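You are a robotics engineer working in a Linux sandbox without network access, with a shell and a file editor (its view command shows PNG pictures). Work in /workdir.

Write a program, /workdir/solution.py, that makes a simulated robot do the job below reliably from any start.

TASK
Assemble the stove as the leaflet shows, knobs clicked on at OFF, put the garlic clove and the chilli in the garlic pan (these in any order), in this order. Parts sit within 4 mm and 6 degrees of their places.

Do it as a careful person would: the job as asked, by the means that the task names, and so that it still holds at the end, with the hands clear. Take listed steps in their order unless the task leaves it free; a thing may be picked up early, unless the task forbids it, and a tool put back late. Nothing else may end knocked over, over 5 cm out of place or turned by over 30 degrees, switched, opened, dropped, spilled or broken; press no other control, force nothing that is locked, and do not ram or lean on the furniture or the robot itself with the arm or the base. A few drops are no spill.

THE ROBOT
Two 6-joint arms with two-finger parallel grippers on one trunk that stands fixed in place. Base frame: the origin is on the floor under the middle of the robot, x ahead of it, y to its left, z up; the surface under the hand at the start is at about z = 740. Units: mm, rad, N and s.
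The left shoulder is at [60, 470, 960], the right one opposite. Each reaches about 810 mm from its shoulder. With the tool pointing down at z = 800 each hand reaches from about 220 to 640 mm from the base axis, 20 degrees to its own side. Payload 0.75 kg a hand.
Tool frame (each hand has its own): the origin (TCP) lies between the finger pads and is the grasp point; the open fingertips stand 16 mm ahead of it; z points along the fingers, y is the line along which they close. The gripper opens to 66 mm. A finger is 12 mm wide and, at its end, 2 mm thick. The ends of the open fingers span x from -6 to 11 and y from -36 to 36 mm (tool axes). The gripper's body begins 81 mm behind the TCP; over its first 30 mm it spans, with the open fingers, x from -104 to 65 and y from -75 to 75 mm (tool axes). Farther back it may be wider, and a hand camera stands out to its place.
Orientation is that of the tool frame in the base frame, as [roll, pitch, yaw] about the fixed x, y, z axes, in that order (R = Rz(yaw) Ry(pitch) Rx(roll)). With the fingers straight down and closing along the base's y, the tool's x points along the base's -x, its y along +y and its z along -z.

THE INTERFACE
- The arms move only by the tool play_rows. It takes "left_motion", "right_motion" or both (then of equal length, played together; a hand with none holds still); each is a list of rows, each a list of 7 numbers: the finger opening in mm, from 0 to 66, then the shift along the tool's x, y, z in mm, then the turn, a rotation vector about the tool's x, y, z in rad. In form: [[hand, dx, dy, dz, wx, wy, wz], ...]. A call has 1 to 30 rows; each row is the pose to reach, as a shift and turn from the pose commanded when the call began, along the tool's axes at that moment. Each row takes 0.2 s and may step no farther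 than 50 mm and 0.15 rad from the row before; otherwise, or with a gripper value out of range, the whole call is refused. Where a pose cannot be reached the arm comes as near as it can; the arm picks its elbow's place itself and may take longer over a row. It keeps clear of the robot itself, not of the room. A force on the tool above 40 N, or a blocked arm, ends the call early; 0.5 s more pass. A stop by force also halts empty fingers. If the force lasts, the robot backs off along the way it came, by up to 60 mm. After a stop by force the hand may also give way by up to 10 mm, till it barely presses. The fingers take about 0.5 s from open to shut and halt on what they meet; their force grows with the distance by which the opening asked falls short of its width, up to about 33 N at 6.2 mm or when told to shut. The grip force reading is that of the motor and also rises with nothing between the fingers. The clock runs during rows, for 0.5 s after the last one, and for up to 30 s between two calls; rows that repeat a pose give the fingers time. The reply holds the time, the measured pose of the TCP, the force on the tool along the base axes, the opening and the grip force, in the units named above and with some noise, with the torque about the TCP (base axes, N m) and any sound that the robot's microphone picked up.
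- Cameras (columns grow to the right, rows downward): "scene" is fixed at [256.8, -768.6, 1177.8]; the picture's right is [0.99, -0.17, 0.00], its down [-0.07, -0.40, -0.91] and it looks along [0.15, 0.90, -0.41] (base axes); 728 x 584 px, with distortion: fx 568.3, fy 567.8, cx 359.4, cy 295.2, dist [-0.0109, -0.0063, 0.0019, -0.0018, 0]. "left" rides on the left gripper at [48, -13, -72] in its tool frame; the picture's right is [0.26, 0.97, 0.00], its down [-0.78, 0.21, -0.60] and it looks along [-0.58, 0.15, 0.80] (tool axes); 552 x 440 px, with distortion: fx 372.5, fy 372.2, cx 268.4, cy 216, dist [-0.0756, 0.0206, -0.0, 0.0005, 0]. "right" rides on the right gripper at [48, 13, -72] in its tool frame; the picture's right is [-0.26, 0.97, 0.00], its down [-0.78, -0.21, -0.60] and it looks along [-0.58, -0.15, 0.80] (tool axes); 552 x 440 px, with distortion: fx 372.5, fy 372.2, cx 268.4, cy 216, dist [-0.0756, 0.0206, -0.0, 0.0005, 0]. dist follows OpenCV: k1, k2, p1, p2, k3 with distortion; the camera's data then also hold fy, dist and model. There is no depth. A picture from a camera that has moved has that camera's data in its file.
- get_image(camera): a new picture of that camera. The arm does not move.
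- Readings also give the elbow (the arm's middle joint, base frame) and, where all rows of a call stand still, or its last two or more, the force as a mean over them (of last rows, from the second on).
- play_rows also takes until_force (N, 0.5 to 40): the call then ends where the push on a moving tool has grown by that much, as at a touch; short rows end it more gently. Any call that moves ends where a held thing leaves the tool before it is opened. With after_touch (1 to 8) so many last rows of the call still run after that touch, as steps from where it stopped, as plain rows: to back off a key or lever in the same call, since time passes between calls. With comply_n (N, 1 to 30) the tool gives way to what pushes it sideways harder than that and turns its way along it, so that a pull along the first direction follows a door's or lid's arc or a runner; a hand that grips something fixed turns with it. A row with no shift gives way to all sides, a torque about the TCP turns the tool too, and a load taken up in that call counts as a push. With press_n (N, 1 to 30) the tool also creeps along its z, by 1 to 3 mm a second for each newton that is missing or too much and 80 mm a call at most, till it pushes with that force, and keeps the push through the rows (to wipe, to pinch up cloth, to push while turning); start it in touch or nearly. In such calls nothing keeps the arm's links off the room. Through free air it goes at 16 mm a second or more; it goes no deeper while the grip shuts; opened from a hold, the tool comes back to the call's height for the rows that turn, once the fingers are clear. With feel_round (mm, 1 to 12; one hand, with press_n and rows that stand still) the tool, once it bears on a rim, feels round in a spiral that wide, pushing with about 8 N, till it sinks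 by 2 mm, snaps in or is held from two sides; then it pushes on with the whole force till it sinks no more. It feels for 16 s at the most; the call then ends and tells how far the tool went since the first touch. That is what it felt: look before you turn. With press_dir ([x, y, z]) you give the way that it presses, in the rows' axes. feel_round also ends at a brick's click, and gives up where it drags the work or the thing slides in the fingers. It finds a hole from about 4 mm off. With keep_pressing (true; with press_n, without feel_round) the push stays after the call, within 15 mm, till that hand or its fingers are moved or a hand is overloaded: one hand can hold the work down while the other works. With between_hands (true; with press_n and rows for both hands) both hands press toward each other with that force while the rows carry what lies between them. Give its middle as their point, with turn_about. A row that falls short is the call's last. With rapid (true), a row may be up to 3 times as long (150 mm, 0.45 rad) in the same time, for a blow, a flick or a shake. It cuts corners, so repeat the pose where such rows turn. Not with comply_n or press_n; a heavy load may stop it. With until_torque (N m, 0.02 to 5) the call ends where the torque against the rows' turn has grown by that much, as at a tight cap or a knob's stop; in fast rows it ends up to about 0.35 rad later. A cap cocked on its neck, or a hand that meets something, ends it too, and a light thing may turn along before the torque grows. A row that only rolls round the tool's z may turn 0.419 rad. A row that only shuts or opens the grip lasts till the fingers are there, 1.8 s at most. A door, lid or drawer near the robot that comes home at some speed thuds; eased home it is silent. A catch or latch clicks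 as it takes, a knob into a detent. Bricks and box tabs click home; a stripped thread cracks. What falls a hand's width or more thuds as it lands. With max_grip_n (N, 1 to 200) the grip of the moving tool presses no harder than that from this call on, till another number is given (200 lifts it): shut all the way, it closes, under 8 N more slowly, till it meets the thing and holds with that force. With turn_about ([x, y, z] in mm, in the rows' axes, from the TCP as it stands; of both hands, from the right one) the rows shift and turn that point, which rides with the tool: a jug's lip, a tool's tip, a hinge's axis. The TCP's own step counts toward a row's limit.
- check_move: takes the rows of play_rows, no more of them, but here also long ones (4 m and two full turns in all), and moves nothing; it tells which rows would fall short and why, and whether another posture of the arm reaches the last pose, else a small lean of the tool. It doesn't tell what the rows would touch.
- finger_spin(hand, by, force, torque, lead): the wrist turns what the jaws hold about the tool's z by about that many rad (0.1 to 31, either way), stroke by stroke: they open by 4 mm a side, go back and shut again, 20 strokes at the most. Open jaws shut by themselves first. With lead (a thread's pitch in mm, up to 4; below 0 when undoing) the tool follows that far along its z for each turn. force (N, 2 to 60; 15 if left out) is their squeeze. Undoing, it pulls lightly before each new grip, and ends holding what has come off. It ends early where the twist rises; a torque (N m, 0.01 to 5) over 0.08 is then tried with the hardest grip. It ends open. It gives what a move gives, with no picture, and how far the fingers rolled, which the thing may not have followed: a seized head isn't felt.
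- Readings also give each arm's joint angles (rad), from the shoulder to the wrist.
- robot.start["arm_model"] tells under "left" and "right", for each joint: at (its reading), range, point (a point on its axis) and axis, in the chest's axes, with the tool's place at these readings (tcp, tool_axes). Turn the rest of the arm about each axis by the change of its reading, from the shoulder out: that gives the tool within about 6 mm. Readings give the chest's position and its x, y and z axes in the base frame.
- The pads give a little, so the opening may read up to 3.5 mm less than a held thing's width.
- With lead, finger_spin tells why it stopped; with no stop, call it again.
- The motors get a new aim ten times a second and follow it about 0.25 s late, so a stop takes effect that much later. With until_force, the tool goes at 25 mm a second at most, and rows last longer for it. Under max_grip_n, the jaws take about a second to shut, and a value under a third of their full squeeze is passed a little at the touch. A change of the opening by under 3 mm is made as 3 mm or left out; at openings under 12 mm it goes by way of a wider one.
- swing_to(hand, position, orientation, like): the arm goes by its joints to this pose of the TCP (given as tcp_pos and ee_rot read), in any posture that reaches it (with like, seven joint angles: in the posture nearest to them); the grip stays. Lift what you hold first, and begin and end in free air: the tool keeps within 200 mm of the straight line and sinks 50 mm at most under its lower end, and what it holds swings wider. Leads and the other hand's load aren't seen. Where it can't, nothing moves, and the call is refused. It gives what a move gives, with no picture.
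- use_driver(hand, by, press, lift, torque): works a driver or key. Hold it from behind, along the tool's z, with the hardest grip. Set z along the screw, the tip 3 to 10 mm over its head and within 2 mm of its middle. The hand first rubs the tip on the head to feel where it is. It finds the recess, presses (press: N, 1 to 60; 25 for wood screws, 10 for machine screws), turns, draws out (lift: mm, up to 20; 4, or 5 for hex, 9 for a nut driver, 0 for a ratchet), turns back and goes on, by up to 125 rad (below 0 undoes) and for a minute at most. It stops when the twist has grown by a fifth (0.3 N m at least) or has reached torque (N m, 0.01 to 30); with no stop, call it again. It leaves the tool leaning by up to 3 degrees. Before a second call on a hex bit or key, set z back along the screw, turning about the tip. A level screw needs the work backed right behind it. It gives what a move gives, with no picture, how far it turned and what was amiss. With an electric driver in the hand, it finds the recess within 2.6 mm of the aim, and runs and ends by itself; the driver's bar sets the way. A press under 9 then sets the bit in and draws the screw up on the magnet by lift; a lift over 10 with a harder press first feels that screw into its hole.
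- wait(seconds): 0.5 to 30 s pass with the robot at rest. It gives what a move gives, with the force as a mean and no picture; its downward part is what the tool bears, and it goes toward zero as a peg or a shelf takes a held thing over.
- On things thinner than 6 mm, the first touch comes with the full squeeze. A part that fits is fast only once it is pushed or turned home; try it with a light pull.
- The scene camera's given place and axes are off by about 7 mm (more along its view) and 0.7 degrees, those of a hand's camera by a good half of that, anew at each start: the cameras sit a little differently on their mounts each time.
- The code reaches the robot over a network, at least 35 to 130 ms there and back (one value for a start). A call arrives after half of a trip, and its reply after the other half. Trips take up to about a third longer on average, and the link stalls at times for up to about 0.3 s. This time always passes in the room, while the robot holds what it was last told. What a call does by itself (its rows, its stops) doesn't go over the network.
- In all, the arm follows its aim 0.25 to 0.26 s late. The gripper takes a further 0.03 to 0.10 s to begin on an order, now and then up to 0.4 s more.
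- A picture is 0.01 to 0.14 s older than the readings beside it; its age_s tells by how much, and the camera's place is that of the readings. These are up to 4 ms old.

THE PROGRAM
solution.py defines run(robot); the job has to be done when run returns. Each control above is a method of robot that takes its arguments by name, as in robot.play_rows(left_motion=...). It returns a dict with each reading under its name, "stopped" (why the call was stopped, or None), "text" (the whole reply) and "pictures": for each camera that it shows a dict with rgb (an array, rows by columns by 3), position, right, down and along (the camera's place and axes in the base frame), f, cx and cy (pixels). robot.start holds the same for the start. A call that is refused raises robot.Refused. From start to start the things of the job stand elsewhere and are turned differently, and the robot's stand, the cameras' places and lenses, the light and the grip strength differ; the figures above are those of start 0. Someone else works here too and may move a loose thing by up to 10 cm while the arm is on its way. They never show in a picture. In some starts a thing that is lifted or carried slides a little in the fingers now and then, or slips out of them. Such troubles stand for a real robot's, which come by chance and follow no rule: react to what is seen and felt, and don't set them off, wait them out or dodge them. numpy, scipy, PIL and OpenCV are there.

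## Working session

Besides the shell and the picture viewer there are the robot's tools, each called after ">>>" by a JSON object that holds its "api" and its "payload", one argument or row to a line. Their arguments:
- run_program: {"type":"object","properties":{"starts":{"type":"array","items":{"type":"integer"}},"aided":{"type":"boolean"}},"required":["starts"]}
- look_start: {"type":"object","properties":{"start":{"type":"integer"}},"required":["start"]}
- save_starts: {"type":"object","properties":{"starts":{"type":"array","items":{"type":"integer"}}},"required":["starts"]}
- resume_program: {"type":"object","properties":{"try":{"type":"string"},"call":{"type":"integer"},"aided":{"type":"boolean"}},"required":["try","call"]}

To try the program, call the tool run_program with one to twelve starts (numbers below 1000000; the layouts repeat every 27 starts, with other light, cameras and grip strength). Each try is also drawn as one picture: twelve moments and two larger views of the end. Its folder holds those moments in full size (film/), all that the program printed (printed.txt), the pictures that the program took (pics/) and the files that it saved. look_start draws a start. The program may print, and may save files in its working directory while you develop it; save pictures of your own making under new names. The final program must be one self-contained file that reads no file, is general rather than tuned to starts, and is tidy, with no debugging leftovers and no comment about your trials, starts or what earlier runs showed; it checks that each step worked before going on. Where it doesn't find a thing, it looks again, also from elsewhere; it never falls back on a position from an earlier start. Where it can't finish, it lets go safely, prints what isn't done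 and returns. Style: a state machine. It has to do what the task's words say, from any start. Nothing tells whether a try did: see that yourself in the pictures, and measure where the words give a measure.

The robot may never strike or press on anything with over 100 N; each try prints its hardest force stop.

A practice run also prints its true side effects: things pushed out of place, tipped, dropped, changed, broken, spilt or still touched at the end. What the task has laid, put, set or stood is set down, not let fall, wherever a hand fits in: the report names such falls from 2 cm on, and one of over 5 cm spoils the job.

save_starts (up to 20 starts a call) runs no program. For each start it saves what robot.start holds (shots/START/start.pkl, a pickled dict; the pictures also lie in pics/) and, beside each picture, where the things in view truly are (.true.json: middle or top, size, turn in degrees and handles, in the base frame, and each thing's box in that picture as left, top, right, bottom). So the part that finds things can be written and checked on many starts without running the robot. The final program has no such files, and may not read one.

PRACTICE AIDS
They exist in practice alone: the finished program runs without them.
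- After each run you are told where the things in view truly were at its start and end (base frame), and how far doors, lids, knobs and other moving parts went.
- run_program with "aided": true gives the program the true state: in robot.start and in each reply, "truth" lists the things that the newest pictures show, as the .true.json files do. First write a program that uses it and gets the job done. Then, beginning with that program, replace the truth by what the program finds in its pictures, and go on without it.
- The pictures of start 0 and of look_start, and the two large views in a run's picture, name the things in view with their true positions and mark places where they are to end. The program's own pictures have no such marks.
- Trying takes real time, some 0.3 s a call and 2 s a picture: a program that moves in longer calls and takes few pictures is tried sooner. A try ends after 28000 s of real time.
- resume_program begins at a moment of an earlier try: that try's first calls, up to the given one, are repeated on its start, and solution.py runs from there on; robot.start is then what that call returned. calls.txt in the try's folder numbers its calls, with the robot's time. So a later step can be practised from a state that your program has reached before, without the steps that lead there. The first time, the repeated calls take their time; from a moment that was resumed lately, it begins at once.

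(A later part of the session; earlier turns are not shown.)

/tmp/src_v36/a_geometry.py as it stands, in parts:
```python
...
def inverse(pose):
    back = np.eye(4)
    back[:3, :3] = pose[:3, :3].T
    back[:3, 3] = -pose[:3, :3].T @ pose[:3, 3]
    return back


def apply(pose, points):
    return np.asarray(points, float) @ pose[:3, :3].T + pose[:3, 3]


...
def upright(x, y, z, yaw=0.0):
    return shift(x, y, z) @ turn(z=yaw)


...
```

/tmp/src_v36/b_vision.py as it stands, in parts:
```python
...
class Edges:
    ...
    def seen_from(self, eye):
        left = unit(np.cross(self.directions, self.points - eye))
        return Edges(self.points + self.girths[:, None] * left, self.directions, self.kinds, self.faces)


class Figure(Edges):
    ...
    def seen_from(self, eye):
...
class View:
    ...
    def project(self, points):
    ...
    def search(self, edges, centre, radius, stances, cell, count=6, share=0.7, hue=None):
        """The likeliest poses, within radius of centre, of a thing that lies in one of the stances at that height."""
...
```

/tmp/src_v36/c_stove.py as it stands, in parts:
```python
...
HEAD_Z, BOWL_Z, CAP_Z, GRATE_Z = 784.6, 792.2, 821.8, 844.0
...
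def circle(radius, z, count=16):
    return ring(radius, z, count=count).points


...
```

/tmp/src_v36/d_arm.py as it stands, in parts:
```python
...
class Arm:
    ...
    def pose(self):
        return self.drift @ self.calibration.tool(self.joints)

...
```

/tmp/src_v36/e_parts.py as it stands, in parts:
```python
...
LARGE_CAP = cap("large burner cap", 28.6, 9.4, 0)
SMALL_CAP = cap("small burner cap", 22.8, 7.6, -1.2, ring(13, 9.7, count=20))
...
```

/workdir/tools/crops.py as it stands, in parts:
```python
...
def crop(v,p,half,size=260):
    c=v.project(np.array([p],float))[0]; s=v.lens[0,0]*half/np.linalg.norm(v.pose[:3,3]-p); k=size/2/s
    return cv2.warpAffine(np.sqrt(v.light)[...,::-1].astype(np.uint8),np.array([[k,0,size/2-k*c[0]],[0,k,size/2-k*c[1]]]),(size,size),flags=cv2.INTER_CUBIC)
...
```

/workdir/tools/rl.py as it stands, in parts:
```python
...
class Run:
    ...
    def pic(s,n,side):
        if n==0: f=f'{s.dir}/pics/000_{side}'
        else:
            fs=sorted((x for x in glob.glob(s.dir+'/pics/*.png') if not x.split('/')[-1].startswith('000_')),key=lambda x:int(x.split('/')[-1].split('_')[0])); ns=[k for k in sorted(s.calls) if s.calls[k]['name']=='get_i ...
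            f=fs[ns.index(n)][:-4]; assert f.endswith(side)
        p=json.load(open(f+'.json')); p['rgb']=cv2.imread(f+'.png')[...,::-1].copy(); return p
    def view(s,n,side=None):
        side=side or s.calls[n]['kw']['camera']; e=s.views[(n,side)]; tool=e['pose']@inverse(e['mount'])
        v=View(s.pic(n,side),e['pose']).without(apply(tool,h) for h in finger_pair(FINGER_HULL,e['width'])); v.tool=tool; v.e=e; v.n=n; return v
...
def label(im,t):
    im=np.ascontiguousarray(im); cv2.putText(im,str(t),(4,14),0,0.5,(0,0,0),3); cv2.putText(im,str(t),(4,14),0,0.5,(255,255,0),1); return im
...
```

```bash
cd /workdir; grep -n "track\|CHECK\|reloc" runs/037_start117/out.txt | sed -n '20,75p' | cut -c1-200; cat src/e_parts.py | sed -n 1,215p
```

```text
127:   #261 track d[ 0.1 -0.1 -0.1] 0.88 (34.6 129.6 823.0|-1.3 -0.4 -74) was (-1.2 -0.2 -1.2|0.0 0.0 -0) T(34 129 827|0 -169)
128:   CHECK done 0.38
130:   #263 track d[-0.  -0.2  0.6] 1.00 (34.1 129.7 824.0|-1.3 -0.4 -74) was (0.5 -0.0 -0.9|-1.3 -0.4 0) T(34 129 827|0 -169)
144:   #282 track d[-0.  -0.2 -0. ] 0.87 (34.9 131.2 823.0|-1.3 -0.5 -75) was (-0.5 0.1 -1.2|0.0 0.0 -0) T(34 131 827|0 -170)
145:   CHECK done 0.37
147:   #284 track d[0. 0. 0.] 1.00 (34.2 131.4 823.7|-1.3 -0.4 -75) was (0.8 -0.3 -0.7|-1.3 -0.5 0) T(34 131 827|0 -170)
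159:   #306 track d[-0.1 -0.1  0.2] 0.88 (35.6 131.4 823.0|-1.3 -0.2 -75) was (-0.4 0.2 -1.2|0.0 0.0 0) T(35 131 827|0 -171)
160:   CHECK done 0.37
162:   #308 track d[-0.4  0.4 -0.1] 0.93 (35.7 -130.3 784.6|-0.9 0.1 60) was (-0.1 -0.2 -0.0|0.0 0.0 -0) T(36 -130 807|0 -31)
165:   #311 track d[0. 0. 0.] 1.00 (-141.4 -384.6 746.2|-0.2 -0.0 -0) was (-0.7 -0.7 -1.5|-0.1 -0.0 0) T(-139 -386 749|0 -93)
173:   #331 track d[-0.1  0.3 -0.3] 0.94 (-102.8 -191.7 811.8|-0.1 -0.3 -105) was (1.7 -0.9 -1.8|0.0 0.0 0) T(-102 -192 815|0 162)
185:   #352 track d[-0.   0.1  0.2] 0.91 (34.5 -129.9 823.7|-3.7 1.2 -90) was (0.3 0.1 -1.9|0.0 0.0 0) T(35 -130 827|0 -182)
186:   #354 track d[-0.2  0.9  0.1] 0.87 (34.5 -130.2 824.8|-5.0 0.3 -90) was (-0.0 0.3 -1.1|-3.7 1.2 -0) T(35 -130 827|0 -182)
188:   CHECK FAILED PLAN 1.04
190:   #364 track d[-0.  -0.1  0.2] 0.89 (34.8 -129.8 823.8|-5.0 0.3 -90) was (-0.0 -0.1 -0.3|-5.3 0.1 0) T(35 -130 827|0 -182)
204:   #388 track d[-0.2  0.3  0. ] 0.91 (34.5 -130.0 823.9|-3.7 1.3 -89) was (-0.9 0.6 -2.1|0.0 0.0 0) T(35 -130 827|0 -181)
205:   #390 track d[-0.2  0.6  0. ] 0.89 (34.5 -130.4 824.9|-5.0 0.6 -89) was (-0.0 0.4 -1.0|-3.7 1.3 -0) T(35 -130 827|0 -181)
207:   CHECK FAILED PLAN 1.07
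209:   #400 track d[ 0.1 -0.3  0.2] 0.92 (34.8 -130.0 823.6|-5.1 0.5 -89) was (0.1 -0.1 -0.1|-5.5 0.5 0) T(35 -130 827|0 -181)
221:   #421 track d[-0.1  0.2  0.4] 0.93 (35.2 -130.9 823.6|-3.7 1.2 -90) was (-0.2 0.2 -1.8|0.0 0.0 0) T(36 -131 827|0 -184)
222:   #423 track d[-0.2  0.7  0. ] 0.88 (35.4 -131.2 824.5|-4.9 0.7 -90) was (-0.1 0.2 -0.9|-3.7 1.2 -0) T(36 -131 827|0 -184)
224:   CHECK FAILED PLAN 1.14
226:   #433 track d[-0.5 -0.2  0.1] 0.88 (35.6 -130.5 824.2|-5.3 0.4 -90) was (0.0 -0.3 -0.7|-5.8 0.3 0) T(36 -131 827|0 -184)
240:   #462 track d[-0.1  0.2  0.3] 0.89 (34.4 -130.0 823.6|-3.8 1.5 -74) was (-0.7 0.8 -1.8|0.0 0.0 0) T(35 -130 827|0 -163)
241:   #464 track d[-0.   0.6  0.1] 0.88 (34.4 -130.2 824.6|-5.1 0.5 -74) was (-0.0 0.3 -1.0|-3.8 1.5 -0) T(35 -130 827|0 -163)
243:   CHECK FAILED PLAN 1.07
245:   #474 track d[0.1 0.2 0.2] 0.92 (34.5 -129.8 823.5|-5.0 0.1 -74) was (0.2 -0.1 -0.1|-5.5 0.2 -0) T(35 -130 827|0 -163)
257:   #495 track d[-0.2  0.2  0.1] 0.91 (34.3 -129.6 823.7|-3.6 1.0 -75) was (-0.2 -0.0 -1.9|0.0 0.0 0) T(35 -130 827|0 -164)
258:   #497 track d[-0.1  0.8 -0.1] 0.89 (34.4 -129.9 824.7|-5.0 0.4 -75) was (-0.1 0.3 -1.1|-3.6 1.0 -0) T(35 -130 827|0 -164)
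260:   CHECK FAILED PLAN 1.06
262:   #508 track d[-0.3 -0.3  0.2] 0.92 (34.3 -128.9 824.7|-0.3 -0.3 -0) was (0.4 -0.7 -1.2|-5.5 0.1 -75) T(35 -130 827|0 -164)
264:   #511 track d[0. 0. 0.] 0.88 (34.0 -130.4 825.0|-0.5 -0.4 -0) was (0.3 1.5 -0.2|-0.3 -0.3 0) T(35 -130 827|0 -164)
275:   #535 track d[-0.2  0.3  0.3] 0.91 (35.0 -131.0 823.6|-3.5 1.1 0) was (-0.1 -0.8 -1.8|0.0 0.0 -0) T(36 -131 827|0 -165)
276:   #537 track d[-0.2  0.9  0. ] 0.86 (35.1 -131.3 824.7|-4.9 0.4 0) was (-0.1 0.3 -1.1|-3.5 1.1 -0) T(36 -131 827|0 -165)
278:   CHECK FAILED PLAN 1.07
280:   #548 track d[-0.5 -0.5  0.2] 0.99 (35.3 -131.1 824.4|-0.2 0.1 0) was (0.2 0.1 -1.0|-5.5 0.0 0) T(36 -131 827|0 -165)
291:   #570 track d[-0.2  0.1  0.1] 0.91 (34.3 -129.6 823.7|-3.6 1.0 15) was (0.4 0.1 -1.9|0.0 0.0 -0) T(35 -130 827|0 -148)
292:   #572 track d[-0.2  0.7  0. ] 0.88 (34.3 -129.8 824.6|-4.7 0.3 15) was (-0.0 0.3 -0.9|-3.6 1.0 -0) T(35 -130 827|0 -148)
294:   CHECK FAILED PLAN 1.02
296:   #582 track d[0.1 0.6 0.1] 0.92 (34.3 -129.8 824.0|-4.8 0.1 15) was (0.3 0.2 -0.5|-5.2 0.2 0) T(35 -130 827|0 -148)
310:   #607 track d[-0.1  0.2  0.3] 0.92 (36.0 -130.9 823.5|-3.6 1.3 15) was (-0.0 -0.5 -1.7|0.0 0.0 -0) T(37 -131 827|0 -147)
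311:   #609 track d[-0.3  1.  -0.1] 0.90 (36.0 -131.2 824.6|-4.9 0.5 15) was (0.1 0.3 -1.1|-3.6 1.3 -0) T(37 -131 827|0 -147)
313:   CHECK FAILED PLAN 1.04
315:   #620 track d[-0.4  0.2  0.6] 0.98 (36.3 -130.6 824.7|0.1 0.0 -0) was (0.0 -0.3 -1.4|-5.3 0.2 15) T(37 -131 827|0 -147)
329:   #645 track d[-0.2  0.1  0.2] 0.93 (36.2 -130.8 823.5|-3.9 0.8 15) was (-0.3 -0.1 -1.7|0.0 0.0 -0) T(37 -131 827|0 -131)
330:   #647 track d[-0.2  0.7  0.1] 0.88 (36.1 -131.1 824.6|-4.6 0.3 15) was (0.1 0.3 -1.1|-3.9 0.8 -0) T(37 -131 827|0 -131)
332:   CHECK FAILED PLAN 1.03
334:   #657 track d[ 0.  -0.3  0.2] 0.88 (36.4 -130.5 823.7|-4.8 0.0 15) was (0.1 -0.3 -0.3|-5.3 -0.2 0) T(37 -131 827|0 -131)
345:   #680 track d[-0.1  0.2 -0.1] 0.94 (35.8 -129.1 823.7|-3.9 1.3 30) was (0.1 1.1 -1.9|0.0 0.0 -0) T(36 -129 827|0 -113)
346:   #682 track d[-0.1  0.7 -0.1] 0.88 (35.8 -129.4 824.7|-5.0 0.6 30) was (-0.0 0.4 -1.0|-3.9 1.3 -0) T(36 -129 827|0 -113)
348:   CHECK FAILED PLAN 1.06


# ---------------------------------------------------------------- the kinds of parts

class Solid:
    """An upright block with rounded corners in its owner's frame, or a ring round a hollow that flares upward."""

    def __init__(self, top, radius=0.0, half=(0, 0), at=(0, 0), yaw=0.0, hollow=-np.inf, flare=0.0):
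        self.top, self.radius, self.half, self.hollow, self.flare = top, radius, np.array(half), hollow, flare
        self.pose = turn(z=yaw) @ shift(*at)

    def distance(self, points):
        local = (points - self.pose[:3, 3]) @ self.pose[:3, :3]
        plan, heights = local[:, :2], local[:, 2]
        beyond = np.abs(plan) - self.half
        aside = np.linalg.norm(np.maximum(beyond, 0), axis=1) + np.minimum(beyond.max(1), 0) - self.radius
        within = (self.hollow + self.flare * heights - np.linalg.norm(plan, axis=1)) / np.hypot(1, self.flare)
        return np.max([aside, within, heights - self.top, -heights], 0)

    def corners(self):
        ways = apply(turn(z=np.pi / 16), circle(1, 0))
        plan = ways * self.radius + np.sign(ways) * np.r_[self.half, 0]
        if self.half.any():
            plan = path(plan, step=25, closed=True).points
        return apply(self.pose, np.r_[plan, plan + [0, 0, self.top]])


def pinch(point, past, tilt=0.0, slope=0.0):
    """Tool pose that pinches across y at a point, with the fingertips that far past it.

    The fingers lean by tilt about the line of closing, and that line rises toward -y by slope.
    """
    return shift(*point) @ turn(x=-slope) @ turn(y=tilt) @ DOWN @ shift(-PADS_X, 0, past - TIPS_Z)


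def pinches(point, lowest, ways, tilts):
    """Level pinches round a point whose fingertips reach down to the height lowest."""
    return [upright(*point, way) @ pinch((0, 0, 0), (point[2] - lowest - 5 * abs(np.sin(tilt))) / np.cos(tilt), tilt)
            for way in ways for tilt in tilts]


def rim_pinches(radius, height, past, slope, bearings, tilts):
    """Pinches on a sloping wall, with the hand either way round."""
    return [turn(z=bearing - np.pi / 2) @ pinch((0, radius, height), past, tilt, slope)
            @ shift(PADS_X) @ turn(z=flip) @ shift(-PADS_X)
            for bearing in bearings for tilt in tilts for flip in (0, np.pi)]


def slope_of(grasp):
    return np.arcsin(abs(grasp[2, 1]))


ROUND = np.arange(24) * np.pi / 12
BOTH_WAYS = (0, np.pi)
TILTS = (0, -0.15, 0.15, -0.3, 0.3, -0.45, -0.58, -0.7, -0.82)


class Kind:
    """What a sort of part looks like, the room that it takes and how it is held.

    A mark is the part of its edges that tells the heading of an otherwise round thing; slack is by how many
    mm its outline may differ from the model, and hue bounds the ratios of red to green and to blue on it.
    A thing that is held by its rim droops till the rim has about the slope hang, and lands on its far edge
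    first, whose radius and height are its heel. An open-work thing has bars that fingers can reach between,
    and a light one lines up with fingers that close on it askew.
    """

    def __init__(self, name, edges, solids, grasps, width, gape, period=0.0, mark=None, slack=0.4, hue=None,
                 contrast=0.03, force=200.0, levels=(TRAY_Z, TOP_Z), hang=None, heel=None, rim=None, guesses=4,
                 bars=None, light=False):
        self.name, self.body, self.mark, self.solids, self.grasps = name, edges, mark, solids, grasps
        self.width, self.gape, self.period, self.slack, self.hue, self.force = width, gape, period, slack, hue, force
        self.contrast, self.levels, self.hang, self.edges = contrast, levels, hang, edges + mark if mark else edges
        self.heel, self.rim, self.bars, self.light = heel, rim, bars or solids, light
        self.corners = np.concatenate([solid.corners() for solid in solids])
        self.radius = np.linalg.norm(self.corners[:, :2], axis=1).max()
        self.height = self.corners[:, 2].max()
        self.focus = (self.corners.min(0) + self.corners.max(0)) / 2
        self.cell = float(np.clip(np.linalg.norm(edges.points[:, :2], axis=1).max() / 18, 1.3, 3.0))
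        self.pattern = self.edges[::max(1, len(self.edges.points) // 90) | 1]
        self.stances = headings(np.arange(0, period, min(0.2, 2.2 * self.cell / self.radius)) if period else [0.0])
        self.guises, self.guesses, self.sway, self.odds, self.waist = [self], guesses, 0.01, 0.0, None

    def may_lie(self, tilts, spins=(0.0,), **changes):
        """Adds the guise of such a thing after a fall, leaning by one of the tilts after a spin about its own axis.

        A guise with a waist has to be stood up again: it is pinched at that height, and falls onto its foot
        when it is let go leaning by less than its tipping.
        """
        guise = copy.copy(self)
        guise.stances, guise.guesses, guise.sway, guise.odds = [], 12, 0.12, -0.08
        vars(guise).update(changes)
        for tilt, spin in itertools.product(tilts, spins):
            pose = turn(x=tilt) @ turn(z=spin) @ shift(z=-self.height / 2)
            pose[2, 3] -= apply(pose, guise.corners)[:, 2].min()
            count = max(21, 2.2 * self.radius / self.cell) if self.period else 1 + 21 * np.sin(tilt)
            guise.stances += [yaw @ pose for yaw in headings(np.linspace(0, 2 * np.pi, round(count), endpoint=False))]
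        self.guises.append(guise)

    def may_topple(self, figure, tilts, spins=(0.0,), **changes):
        self.may_lie(tilts, spins, **dict(
            dict(edges=figure, pattern=figure, body=figure, mark=None, corners=np.concatenate(figure.pieces),
                 cell=1.6, guesses=120, slack=0.7, force=15.0), **changes))

    def opening(self, twist):
        """How wide the fingers are opened that come at the thing askew by this angle."""
        return min(OPEN, self.gape + self.radius * np.sin(abs(twist)))

    def reaches(self, view, pose, miss):
        """How many pixels to seek for the edges, round by round, if the pose may be that many mm off."""
        scale = view.lens[0, 0] / np.linalg.norm(view.pose[:3, 3] - pose[:3, 3])
        last = max(2.0, self.slack * scale / 0.6)
        return np.geomspace(max(miss * scale, 2 * last), last, 4)

    def refine(self, views, pose, spread):
        spread = np.array(spread) * [1, 1, 1, 1, 1, 1 if self.period else 1e-3]
        return fit(views, self.edges, pose, spread, self.reaches(views[0], pose, 1.5 * spread[0]))

    def merit(self, view, match, share=0.77):
        """From 0 to 1: how sure it is that the match shows such a thing, of which that share should be in view."""
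        seen, found = match.shares(slice(len(self.body.points)), self.contrast)
        points = apply(match.pose, self.body.points)
        if self.hue and view.off_hue(view.project(points), self.hue).sum() >= 0.55 * view.shows(points).sum():
            return 0.0
        return found * min(1.0, 0.5 + 0.5 * seen / share) * (seen > 0.3 * share)

    def marked(self, match):
        """From 0 to 1: how sure the heading of the match is; it is enough that one kind of the mark's edges shows."""
        kinds = self.mark.kinds if self.mark else ()
        shares = (match.shares(len(self.body.points) + np.flatnonzero(kinds == kind), 0.08) for kind in set(kinds))
        return max((found * min(1.0, 2 * seen) for seen, found in shares), default=1.0)

    def candidates(self, view, centre, radius):
        """Things of this kind that seem to stand about centre, the best first."""
        things, spread = [], (3 if self.waist else 4,) * 2 + (1.3 + 20 * self.sway, self.sway, self.sway, 0.15)
        for pose in view.search(self.pattern, centre, radius, self.stances, self.cell, self.guesses, 0.5, self.hue):
            match = self.refine([view], pose, spread)
            if self.mark and self.period and self.merit(view, match) > 0.4:
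                foot = match.pose[:3, 3]
                turned = [self.refine([view], upright(*foot, heading(guess)), (2, 2, 1, self.sway, self.sway, 0.15))
                          for guess in view.search(self.mark, foot, self.cell, self.stances, self.cell, 3, 0.4)]
                match = max(turned + [match], key=lambda each: self.marked(each) + self.merit(view, each))
            things.append(Thing(self, match.pose, self.merit(view, match), self.marked(match) > 0.55))
        return sorted(things, key=Thing.rank, reverse=True)

    def confirm(self, pose, view, views):
        """The thing that one of the views shows at this pose, as all of them place it."""
        ray, spread = unit(pose[:3, 3] - view.pose[:3, 3]), (2, 2, 2, self.sway, self.sway, 0.1)
        pose = max((self.refine(views, moved(pose, depth * ray), spread) for depth in np.arange(-24, 25, 8)),
                   key=lambda match: match.found - 0.005 * abs(match.pose[2, 3] - pose[2, 3])).pose
        matches = [self.refine([each], pose, (1, 1, 1, 0.02, 0.02, 0.02)) for each in views]
        merits = sorted(self.merit(each, match, 0.55) for each, match in zip(views, matches))
        plausible = min(abs(lean(stance) - lean(pose)) for stance in self.stances) < 0.3
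        headed = np.median([self.marked(match) for match in matches]) > 0.55
        return Thing(self, pose, plausible * np.mean(merits[1:] + merits), headed)

    def near(self, view, frame, pose, spread, tries=120):
        """The thing that the view shows about this pose, which may be off by the spread along the frame's axes."""
        edges = self.edges.seen_from(apply(inverse(pose), view.pose[:3, 3])).at(inverse(frame) @ pose)
        reaches = self.reaches(view, pose, 3.5)
        starts = np.random.default_rng(0).normal(size=(tries, 6)) * np.linspace(0, 3, tries)[:, None] ** 0.5
        expected = fit([view], self.edges, pose, [1e-3] * 6, reaches[-1:])
        share = np.clip(0.8 * expected.shares(slice(len(self.body.points)), FAINT)[0], 0.1, 0.4)
        unmarked = expected.shares(slice(len(self.body.points), None), FAINT)[0] < 0.3
        best, most = None, -np.inf
        for count, start in enumerate(starts):
            match = fit([view], edges, frame, spread, reaches, start * spread)
            strain = np.linalg.norm(to_vector(inverse(frame) @ match.pose) / spread)
            match.pose = match.pose @ inverse(frame) @ pose
            thing = Thing(self, match.pose, self.merit(view, match, share), unmarked or self.marked(match) > 0.5)
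            if thing.rank() - 0.02 * strain > most:
                best, most = thing, thing.rank() - 0.02 * strain
            if best.headed and best.merit > 0.92 - 0.002 * count:
                break
        return best


class Thing:
    """A part that has been seen: how sure that is, whether its heading is known and which step it serves."""

    def __init__(self, kind, pose, merit=1.0, headed=True):
        self.kind, self.pose, self.merit, self.headed = kind, pose, merit, headed
        self.step = None

    def rank(self):
        return self.merit + 0.2 * self.headed + self.kind.odds

    def middle(self):
        return apply(self.pose, (0, 0, self.kind.height / 2))

    def focus(self):
        return apply(self.pose, self.kind.focus)

    def bottom(self):
        return apply(self.pose, self.kind.corners)[:, 2].min()

    def distance(self, points, closely=False):
        local = apply(inverse(self.pose), points)
        return np.min([solid.distance(local) for solid in (self.kind.bars if closely else self.kind.solids)], axis=0)

    def hulls(self):
        return [apply(self.pose, solid.corners()) for solid in self.kind.solids]

    def clashes(self, other):
        """Whether the two claim the same place."""
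        here, there = self.pose[:3, 3], other.pose[:3, 3]
        middles = np.array([here + [0, 0, 9], there + [0, 0, 9]])
        return abs(here[2] - there[2]) < 10 and min(np.linalg.norm(here - there) - 18, other.distance(middles)[0],
                                                    self.distance(middles)[1]) < 0


def lathed(*profile):
    """Corners of a round body with these (radius, height) pairs."""
    return np.concatenate([circle(radius, z, 28) for radius, z in profile])
```

```bash
cd /workdir; sed -n 215,322p src/e_parts.py | grep -n -i -A12 "def burner\|def cap\|def head" | head -80; cat tools/rl.py
```

```text
3:def head(name, crown, spigot, bore):
4-    edges = (ring(bore, 43.5, DARK, count=20) + ring(spigot - 1.4, 43.5, count=36) + ring(crown, 36.6)
5-             + ring(spigot, 37, outward=1, up=0, count=36) + ring(crown, 25.5, outward=1, up=-0.2))
6-    kind = Kind(name, edges, [Solid(43.5, crown)], pinches((0, 0, 31), 23, ROUND, TILTS), 2 * crown,
7-                min(OPEN, 2 * crown + 14), force=8.0)
8-    figure = Figure([lathed((17, 0), (17, 17.5)), lathed((17, 17.5), (crown, 26.2), (crown, 36.8)),
9-                     lathed((spigot, 36.8), (spigot, 42), (spigot - 1.4, 43.5))], ANY,
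10-                    ring(bore + 0.5, 43.5, count=16), ring(spigot - 1.4, 43.5, count=20),
11-                    ring(17, 0, up=-1, count=20), ring(bore + 1.9, 0, up=-1, count=16))
12-    kind.may_topple(figure, np.linspace(0.3, np.pi, 11), waist=31, tipping=0.4, hue=((0.9, 1.0), (1.4, 2.0)))
13-    return kind
14-
15-
16:def cap(name, radius, shoulder_z, foot_z, *top):
17-    edges = joined([ring(radius, shoulder_z, WARM, -1, 0.35, 60), ring(radius - 0.1, foot_z, WARM, 1, -0.05, 60), *top])
18-    kind = Kind(name, edges, [Solid(11, radius)], pinches((0, 0, 4), 1, ROUND, TILTS), 2 * radius,
19-                min(OPEN, 2 * radius + 14), slack=0.6, hue=((1.0, 1.3), (2.0, 30)), contrast=0.08, force=6.0)
20-    disc, recess = [lathed((radius, 0), (radius, 8), (radius - 3, 10.5))], ring(radius - 6, 0, up=-1, count=36)
21-    figure = Figure(disc, WARM)
22-    kind.may_topple(figure, (0.4, 0.7, 1.0), waist=4.5, tipping=1.15, guesses=20, odds=-0.15)
23-    kind.may_topple(Figure(disc, WARM, recess), (2.2, 2.5, 2.8, np.pi), waist=4.5, tipping=1.15, guesses=20,
24-                    body=figure, mark=recess, odds=0.12)
25-    return kind
26-
27-
28-def food(name, outline, half_length, tint, hue, contrast):
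from core import *
import json
from lg import rdir
class Run:
    def __init__(s,name):
        s.dir=rdir(name); s.log=pickle.load(open(s.dir+'/log.pkl','rb')); s.start=int(s.dir.split('start')[1])
        s.calls={e['n']:e for e in s.log if e['t']=='call'}
        s.views={}
        for e in s.log:
            if e['t']=='view': s.views[(e['n'],e['side'])]=e
        from lay import truth
        s.t0=truth(s.start%27); b=s.t0['table stove body'][0]; s.S=upright(b[0],b[1],0,np.radians(b[3]+90))
    def pic(s,n,side):
        if n==0: f=f'{s.dir}/pics/000_{side}'
        else:
            fs=sorted((x for x in glob.glob(s.dir+'/pics/*.png') if not x.split('/')[-1].startswith('000_')),key=lambda x:int(x.split('/')[-1].split('_')[0])); ns=[k for k in sorted(s.calls) if s.calls[k]['name']=='get_image']
            f=fs[ns.index(n)][:-4]; assert f.endswith(side)
        p=json.load(open(f+'.json')); p['rgb']=cv2.imread(f+'.png')[...,::-1].copy(); return p
    def view(s,n,side=None):
        side=side or s.calls[n]['kw']['camera']; e=s.views[(n,side)]; tool=e['pose']@inverse(e['mount'])
        v=View(s.pic(n,side),e['pose']).without(apply(tool,h) for h in finger_pair(FINGER_HULL,e['width'])); v.tool=tool; v.e=e; v.n=n; return v
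    def truth(s,n=None):
        out=[]
        for t in s.calls[n]['o'].get('truth',[]):
            if 'centre' in t: out.append((t['name'],apply(inverse(s.S),t['centre']),np.radians(t.get('yaw',0))-heading(s.S),t))
        return out
def label(im,t):
    im=np.ascontiguousarray(im); cv2.putText(im,str(t),(4,14),0,0.5,(0,0,0),3); cv2.putText(im,str(t),(4,14),0,0.5,(255,255,0),1); return im
class Fake:
    def __init__(s,st): s.start=pickle.load(open(f'/workdir/shots/{st%27}/start.pkl','rb'))
def recal(r,side,verbose=False):
    a=Arm(Fake(r.start),side); ks=[k for k,s in sorted(r.views) if s==side and not r.views[(k,s)].get('tag')]
    if side=='left': ks=ks[:10]
    shots=[(r.pic(k,side),r.views[(k,side)]['joints']) for k in ks]
    a.calibration.origin=r.views[(ks[-1],side)]['foot']; a.calibration.adopt(a.calibration.errors); n=calibrate(a,shots); a.ks=ks; a.shots=shots
    return a
def survey(name):
    import os
    r=Run(name); f=f'/workdir/view/cal_{name}.pkl'
    if not os.path.exists(f): pickle.dump({s:(lambda c:(c.origin,c.errors))(recal(r,s).calibration) for s in ('left','right')},open(f,'wb'))
    C=pickle.load(open(f,'rb')); out=[]
    for (n,side),e in sorted(r.views.items()):
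        if e.get('tag'):
            a=Arm(Fake(r.start),side); a.calibration.origin=C[side][0]; a.calibration.adopt(C[side][1]); v=a.view(r.pic(n,side),e['joints']); v.n=n; v.side=side; out.append(v)
    return r,out
def tr(r):
    return [(k,apply(inverse(r.S),p[:3]),np.radians(p[3])-heading(r.S)) for k,l in r.t0.items() for p in l]
```

```bash
cd /workdir/tools; grep -n "def overlay" -A14 *.py | head -30; grep -n "_CAP = " -A2 ../src/e_parts.py; cat > t117.py <<'EOF'
from rl import *
r=Run('37_117'); ims=[]
for n in (352,354,282,511):
    v=r.view(n); k=SMALL_CAP if n!=282 else LARGE_CAP
    P=upright(35,-130 if n!=282 else 131,CAP_Z,0)
    c=v.project(apply(P,[(0,0,5)]))[0].astype(int); im=r.pic(n,'left')['rgb']
    x0,y0=max(0,c[0]-70),max(0,c[1]-65); crop=cv2.resize(im[y0:y0+130,x0:x0+140],None,fx=4,fy=4,interpolation=cv2.INTER_CUBIC)
    o=crop.copy()
    e=k.edges.seen_from(apply(inverse(P),v.pose[:3,3]))
    for p in v.project(apply(P,e.points)): cv2.circle(o,(int((p[0]-x0+.5)*4),int((p[1]-y0+.5)*4)),2,(0,255,0),-1)
    ims.append(np.vstack([label(crop,n),o]))
cv2.imwrite('/workdir/view/a.png',np.hstack(ims)[...,::-1])
EOF
OMP_NUM_THREADS=1 python t117.py
```

```text
core.py:10:def overlay(v,edges,T,size=None,pad=10,reach=2,flip=True):
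core.py-11-    E=edges.at(T).seen_from(v.pose[:3,3]); px,n,seen,found=v.trace(E,reach); uv=v.project(E.points); good=(found>0)&(np.linalg.norm(px-uv,axis=1)<1.2)
core.py-12-    im=v.rgb[...,::-1].astype(np.uint8).copy(); im[v.clear<0.5]=im[v.clear<0.5]//2+np.uint8([50,0,0]); lo=np.zeros(2); k=1
core.py-13-    if size and seen.any():
core.py-14-        lo=uv[seen].min(0)-pad; k=size/(uv[seen].max(0)+pad-lo).max()
core.py-15-        im=cv2.warpAffine(im,np.array([[k,0,-lo[0]*k],[0,k,-lo[1]*k]]),(size,size),flags=cv2.INTER_CUBIC)
core.py-16-    for p,g in zip((uv[seen]-lo)*k,good[seen]): cv2.circle(im,tuple(p.round().astype(int).tolist()),1,(0,255,0) if g else (255,0,255),-1)
core.py-17-    return np.ascontiguousarray(im[::-1,::-1]) if flip else im
295:LARGE_CAP = cap("large burner cap", 28.6, 9.4, 0)
296:SMALL_CAP = cap("small burner cap", 22.8, 7.6, -1.2, ring(13, 9.7, count=20))
297-SUPPORT = Kind("pan support", support_edges(), [Solid(34, half=(91, 91))],
298-               [turn(z=way) @ grasp for way in ROUND[::6] for grasp in pinches((43, 0, 29), 20, BOTH_WAYS, TILTS)],
```

View /workdir/view/a.png

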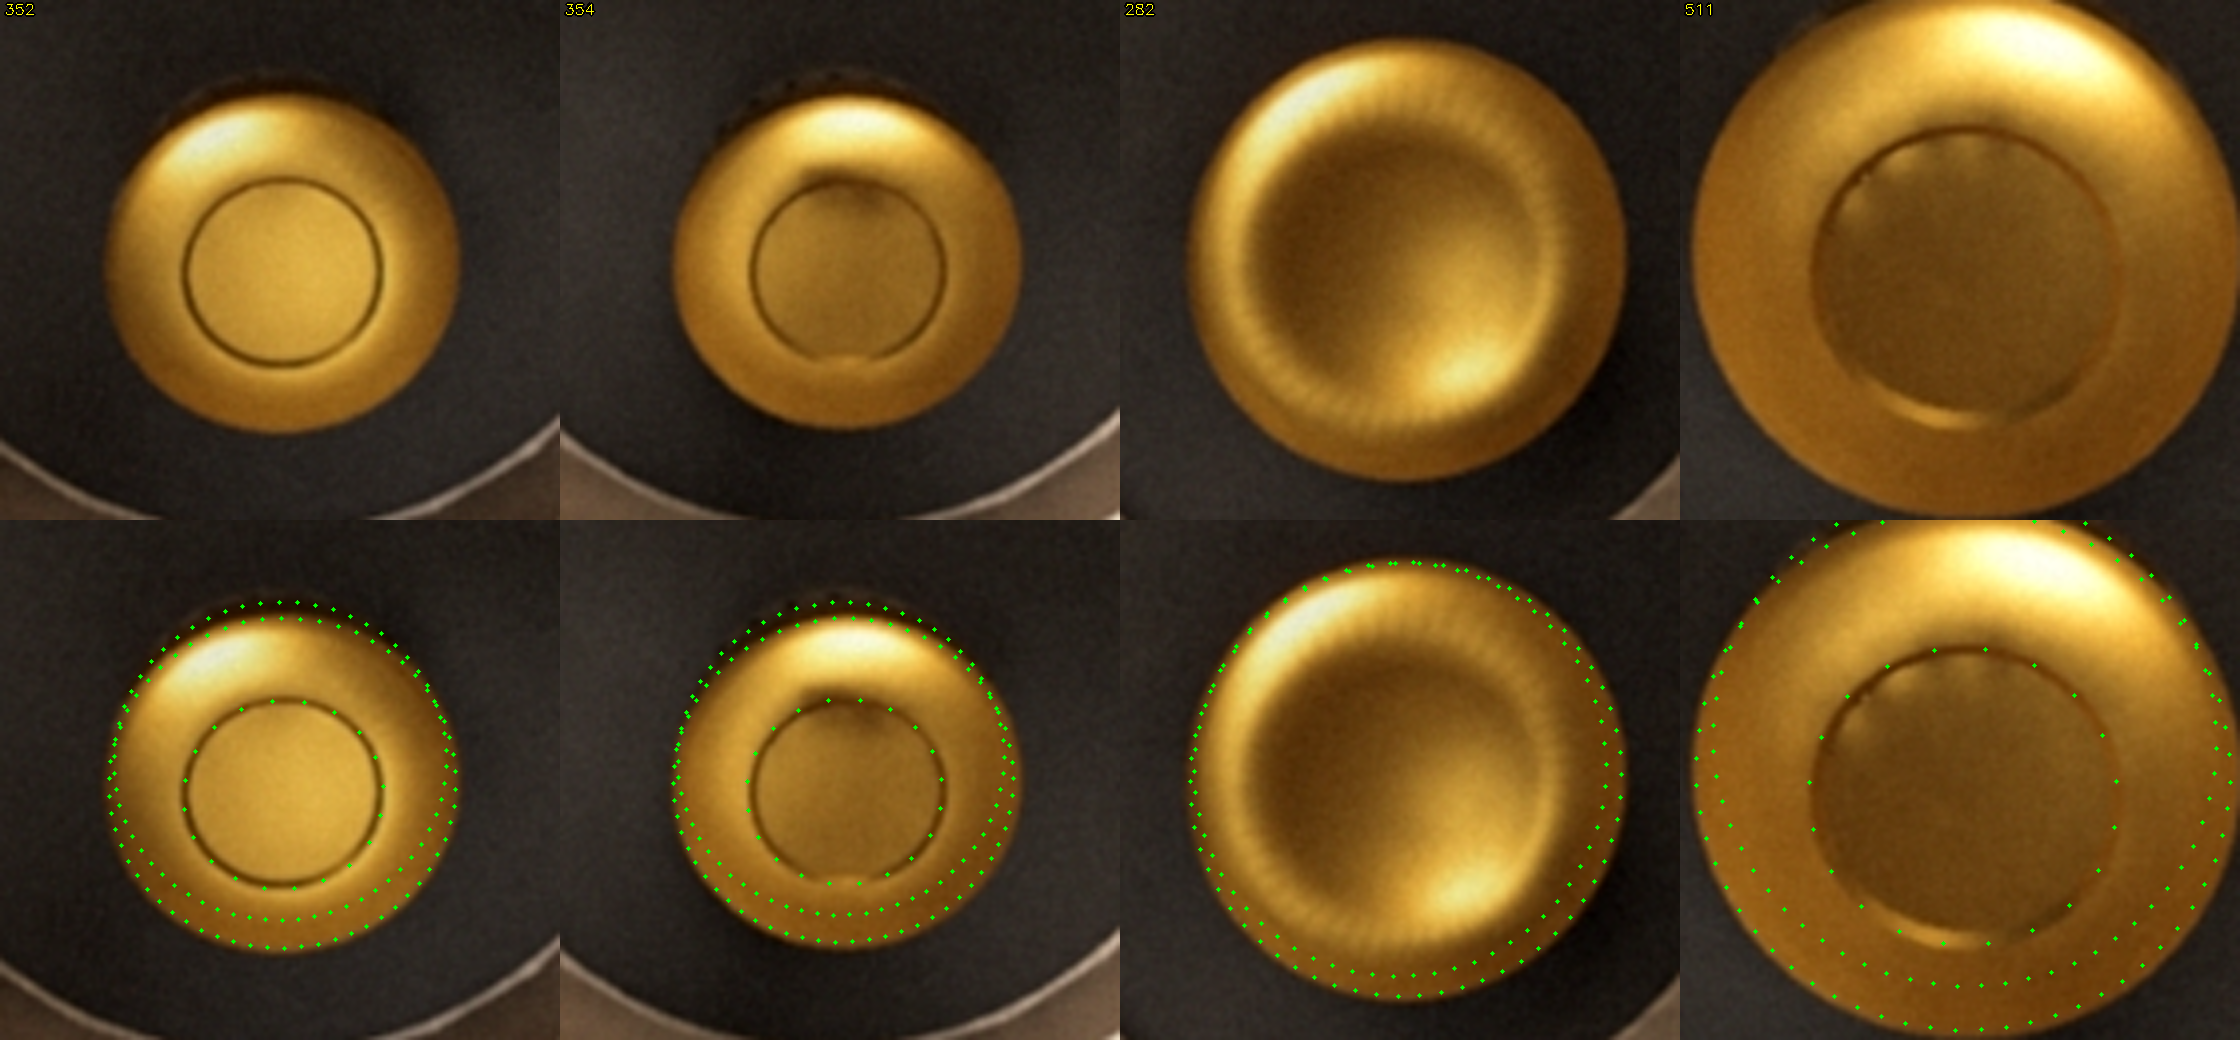

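```bash
cd /workdir/tools; cat > t118.py <<'EOF'
import re,glob,collections,numpy as np
S=collections.defaultdict(list)
for f in sorted(glob.glob('/workdir/runs/03[1-6]_start*/out.txt')):
    name=None; last=None
    for l in open(f):
        m=re.search(r't=\d+ PLAN (.*?) try',l)
        if m: name=m.group(1)
        if ' track ' in l: last=l
        m=re.search(r'CHECK (done|FAILED \w+) ([\d.]+)',l)
        if m and name and last:
            t=re.search(r'\(([-\d. ]+)\|([-\d. ]+)\) was',last); T=re.search(r'T\(([-\d ]+)\|(\d+)',last)
            if t: S[name].append((float(m.group(2)),np.hypot(*map(float,t.group(2).split()[:2])),T and T.group(0),f.split('/')[-2]))
for k,v in S.items():
    a=np.array([x[:2] for x in v]); print(k,len(v),'misfit pct',np.percentile(a[:,0],[50,90,98]).round(2),'lean',np.percentile(a[:,1],[50,90,98]).round(1))
    if 'pan on' not in k: print('    ',[(x[0],round(float(x[1]),1),x[2],x[3][1:3]+x[3][9:]) for x in sorted(v,key=lambda x:-x[0])[:6]])
EOF
python t118.py
```

```text
drip bowl in the large well 63 misfit pct [0.68 0.83 3.81] lean [0.5 1.  4.3]
     [(4.09, 4.5, 'T(38 141 812|7', '326'), (3.84, 3.6, 'T(37 141 811|7', '3231'), (3.7, 6.3, 'T(28 139 811|6', '314'), (2.87, 3.2, 'T(38 137 810|4', '34148'), (0.88, 0.4, 'T(36 128 805|0', '33127'), (0.87, 0.6, 'T(36 128 805|0', '35177')]
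drip bowl in the small well 62 misfit pct [0.72 0.93 3.76] lean [0.4 0.8 6.7]
     [(4.44, 8.9, 'T(25 -137 812|9', '3123'), (3.8, 6.9, 'T(26 -135 811|7', '3115'), (3.62, 6.2, 'T(30 -139 810|6', '324'), (3.15, 3.8, 'T(31 -122 811|5', '3223'), (2.73, 3.8, 'T(29 -135 810|3', '3218'), (0.95, 0.2, 'T(38 -128 805|0', '36179')]
large burner head on its jet 47 misfit pct [0.18 0.29 0.35] lean [0.4 0.6 0.6]
     [(0.38, 0.3, 'T(35 130 807|0', '33120'), (0.35, 0.6, 'T(35 131 807|0', '33118'), (0.35, 0.2, 'T(35 131 807|0', '33119'), (0.34, 0.5, 'T(35 130 807|0', '33124'), (0.3, 0.3, 'T(35 130 807|0', '33117'), (0.29, 0.5, 'T(34 130 807|0', '33127')]
small burner head on its jet 55 misfit pct [0.17 1.07 1.31] lean [0.4 0.7 1.1]
     [(1.35, 0.4, 'T(37 -130 807|0', '33117'), (1.31, 0.3, 'T(36 -131 807|0', '33117'), (1.28, 0.7, 'T(37 -130 807|0', '33117'), (1.2, 0.6, 'T(36 -130 807|0', '33117'), (1.16, 0.8, 'T(36 -130 807|0', '33117'), (1.09, 0.3, 'T(36 -130 807|0', '33117')]
large burner cap on its head 48 misfit pct [0.35 0.47 0.69] lean [1.7 1.9 2.2]
     [(1.48, 0.5, 'T(36 -130 807|0', '33117'), (0.64, 1.8, 'T(37 131 830|6', '34147'), (0.57, 2.2, 'T(37 130 830|6', '36169'), (0.54, 1.7, 'T(33 129 827|0', '33127'), (0.51, 2.2, 'T(36 130 827|0', '34151'), (0.45, 1.4, 'T(34 129 827|0', '33124')]
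small burner cap on its head 52 misfit pct [0.32 0.54 1.18] lean [1.1 1.8 2. ]
     [(1.25, 1.6, 'T(37 -131 827|0', '33117'), (1.19, 0.0, 'T(37 -130 827|0', '33117'), (0.72, 1.4, 'T(35 -130 827|0', '34150'), (0.6, 1.1, 'T(36 -129 827|0', '35172'), (0.58, 0.9, 'T(36 -130 827|0', '33119'), (0.54, 0.5, 'T(37 -129 827|0', '33118')]
pan support over the large burner 55 misfit pct [0.35 0.72 1.83] lean [0.3 1.2 4.6]
     [(2.08, 1.7, 'T(36 -130 827|0', '34144'), (1.89, 6.8, 'T(35 -130 827|0', '34150'), (1.16, 4.8, 'T(37 -130 827|0', '33120'), (1.05, 1.2, 'T(38 -129 805|0', '34144'), (0.87, 1.1, 'T(38 -129 805|0', '34144'), (0.74, 1.9, 'T(36 -130 827|0', '34144')]
pan support over the small burner 46 misfit pct [0.38 0.59 0.73] lean [0.2 0.4 0.5]
     [(0.77, 0.1, 'T(36 -131 827|0', '33116'), (0.73, 0.1, 'T(37 -131 827|0', '33120'), (0.65, 0.1, 'T(36 -132 827|0', '36189'), (0.61, 0.2, 'T(36 -131 827|0', '36188'), (0.61, 0.1, 'T(37 -131 827|0', '36198'), (0.57, 0.2, 'T(35 -130 827|0', '34140')]
knob on the large burner's spindle 46 misfit pct [0.26 0.32 0.33] lean [0.1 0.2 0.2]
     [(0.34, 0.1, 'T(-105 130 823|0', '36184'), (0.33, 0.1, 'T(-103 130 823|0', '35137'), (0.33, 0.1, 'T(-103 130 823|0', '36186'), (0.32, 0.1, 'T(-104 129 823|0', '33120'), (0.32, 0.1, 'T(-104 129 823|0', '36166'), (0.31, 0.1, 'T(-105 130 823|0', '35157')]
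knob on the small burner's spindle 46 misfit pct [0.29 0.34 0.4 ] lean [0.2 0.2 0.2]
     [(0.43, 0.1, 'T(-105 -130 823|0', '33121'), (0.4, 0.2, 'T(-104 -131 823|0', '34146'), (0.35, 0.2, 'T(-103 -130 823|0', '33118'), (0.35, 0.1, 'T(-104 -131 823|0', '33122'), (0.35, 0.1, 'T(-103 -130 823|0', '34142'), (0.34, 0.1, 'T(-104 -131 823|0', '34149')]
spoon in its rest 58 misfit pct [0.57 1.16 1.29] lean [0.1 0.3 0.3]
     [(1.4, 0.3, 'T(4 -1 816|0', '33116'), (1.29, 0.4, 'T(2 1 816|0', '36169'), (1.27, 0.3, 'T(3 -1 816|0', '33116'), (1.25, 0.1, 'T(2 -0 816|0', '36198'), (1.22, 0.2, 'T(3 -0 816|0', '35135'), (1.17, 0.1, 'T(3 -1 816|0', '33117')]
pan on the small burner 108 misfit pct [1.39 3.7  5.47] lean [0.2 0.5 0.6]
garlic clove in the pan 44 misfit pct [0.08 0.42 0.5 ] lean [0.  0.1 0.1]
     [(0.5, 0.1, 'T(19 -104 856|66', '36166'), (0.5, 0.1, 'T(38 -138 856|66', '36180'), (0.47, 0.1, 'T(32 -98 856|67', '34146'), (0.44, 0.0, 'T(15 -107 856|66', '36186'), (0.43, 0.1, 'T(37 -139 856|66', '35153'), (0.39, 0.1, 'T(31 -121 856|66', '33118')]
chilli in the pan 44 misfit pct [0.09 0.25 0.5 ] lean [0.  0.1 0.1]
     [(1.48, 0.3, 'T(1 1 816|0', '33127'), (0.34, 0.0, 'T(54 -147 856|0', '34146'), (0.31, 0.1, 'T(61 -143 855|36', '36199'), (0.25, 0.0, 'T(54 -146 856|0', '33116'), (0.25, 0.1, 'T(41 -143 855|36', '33125'), (0.24, 0.0, 'T(12 -126 856|0', '35138')]
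```

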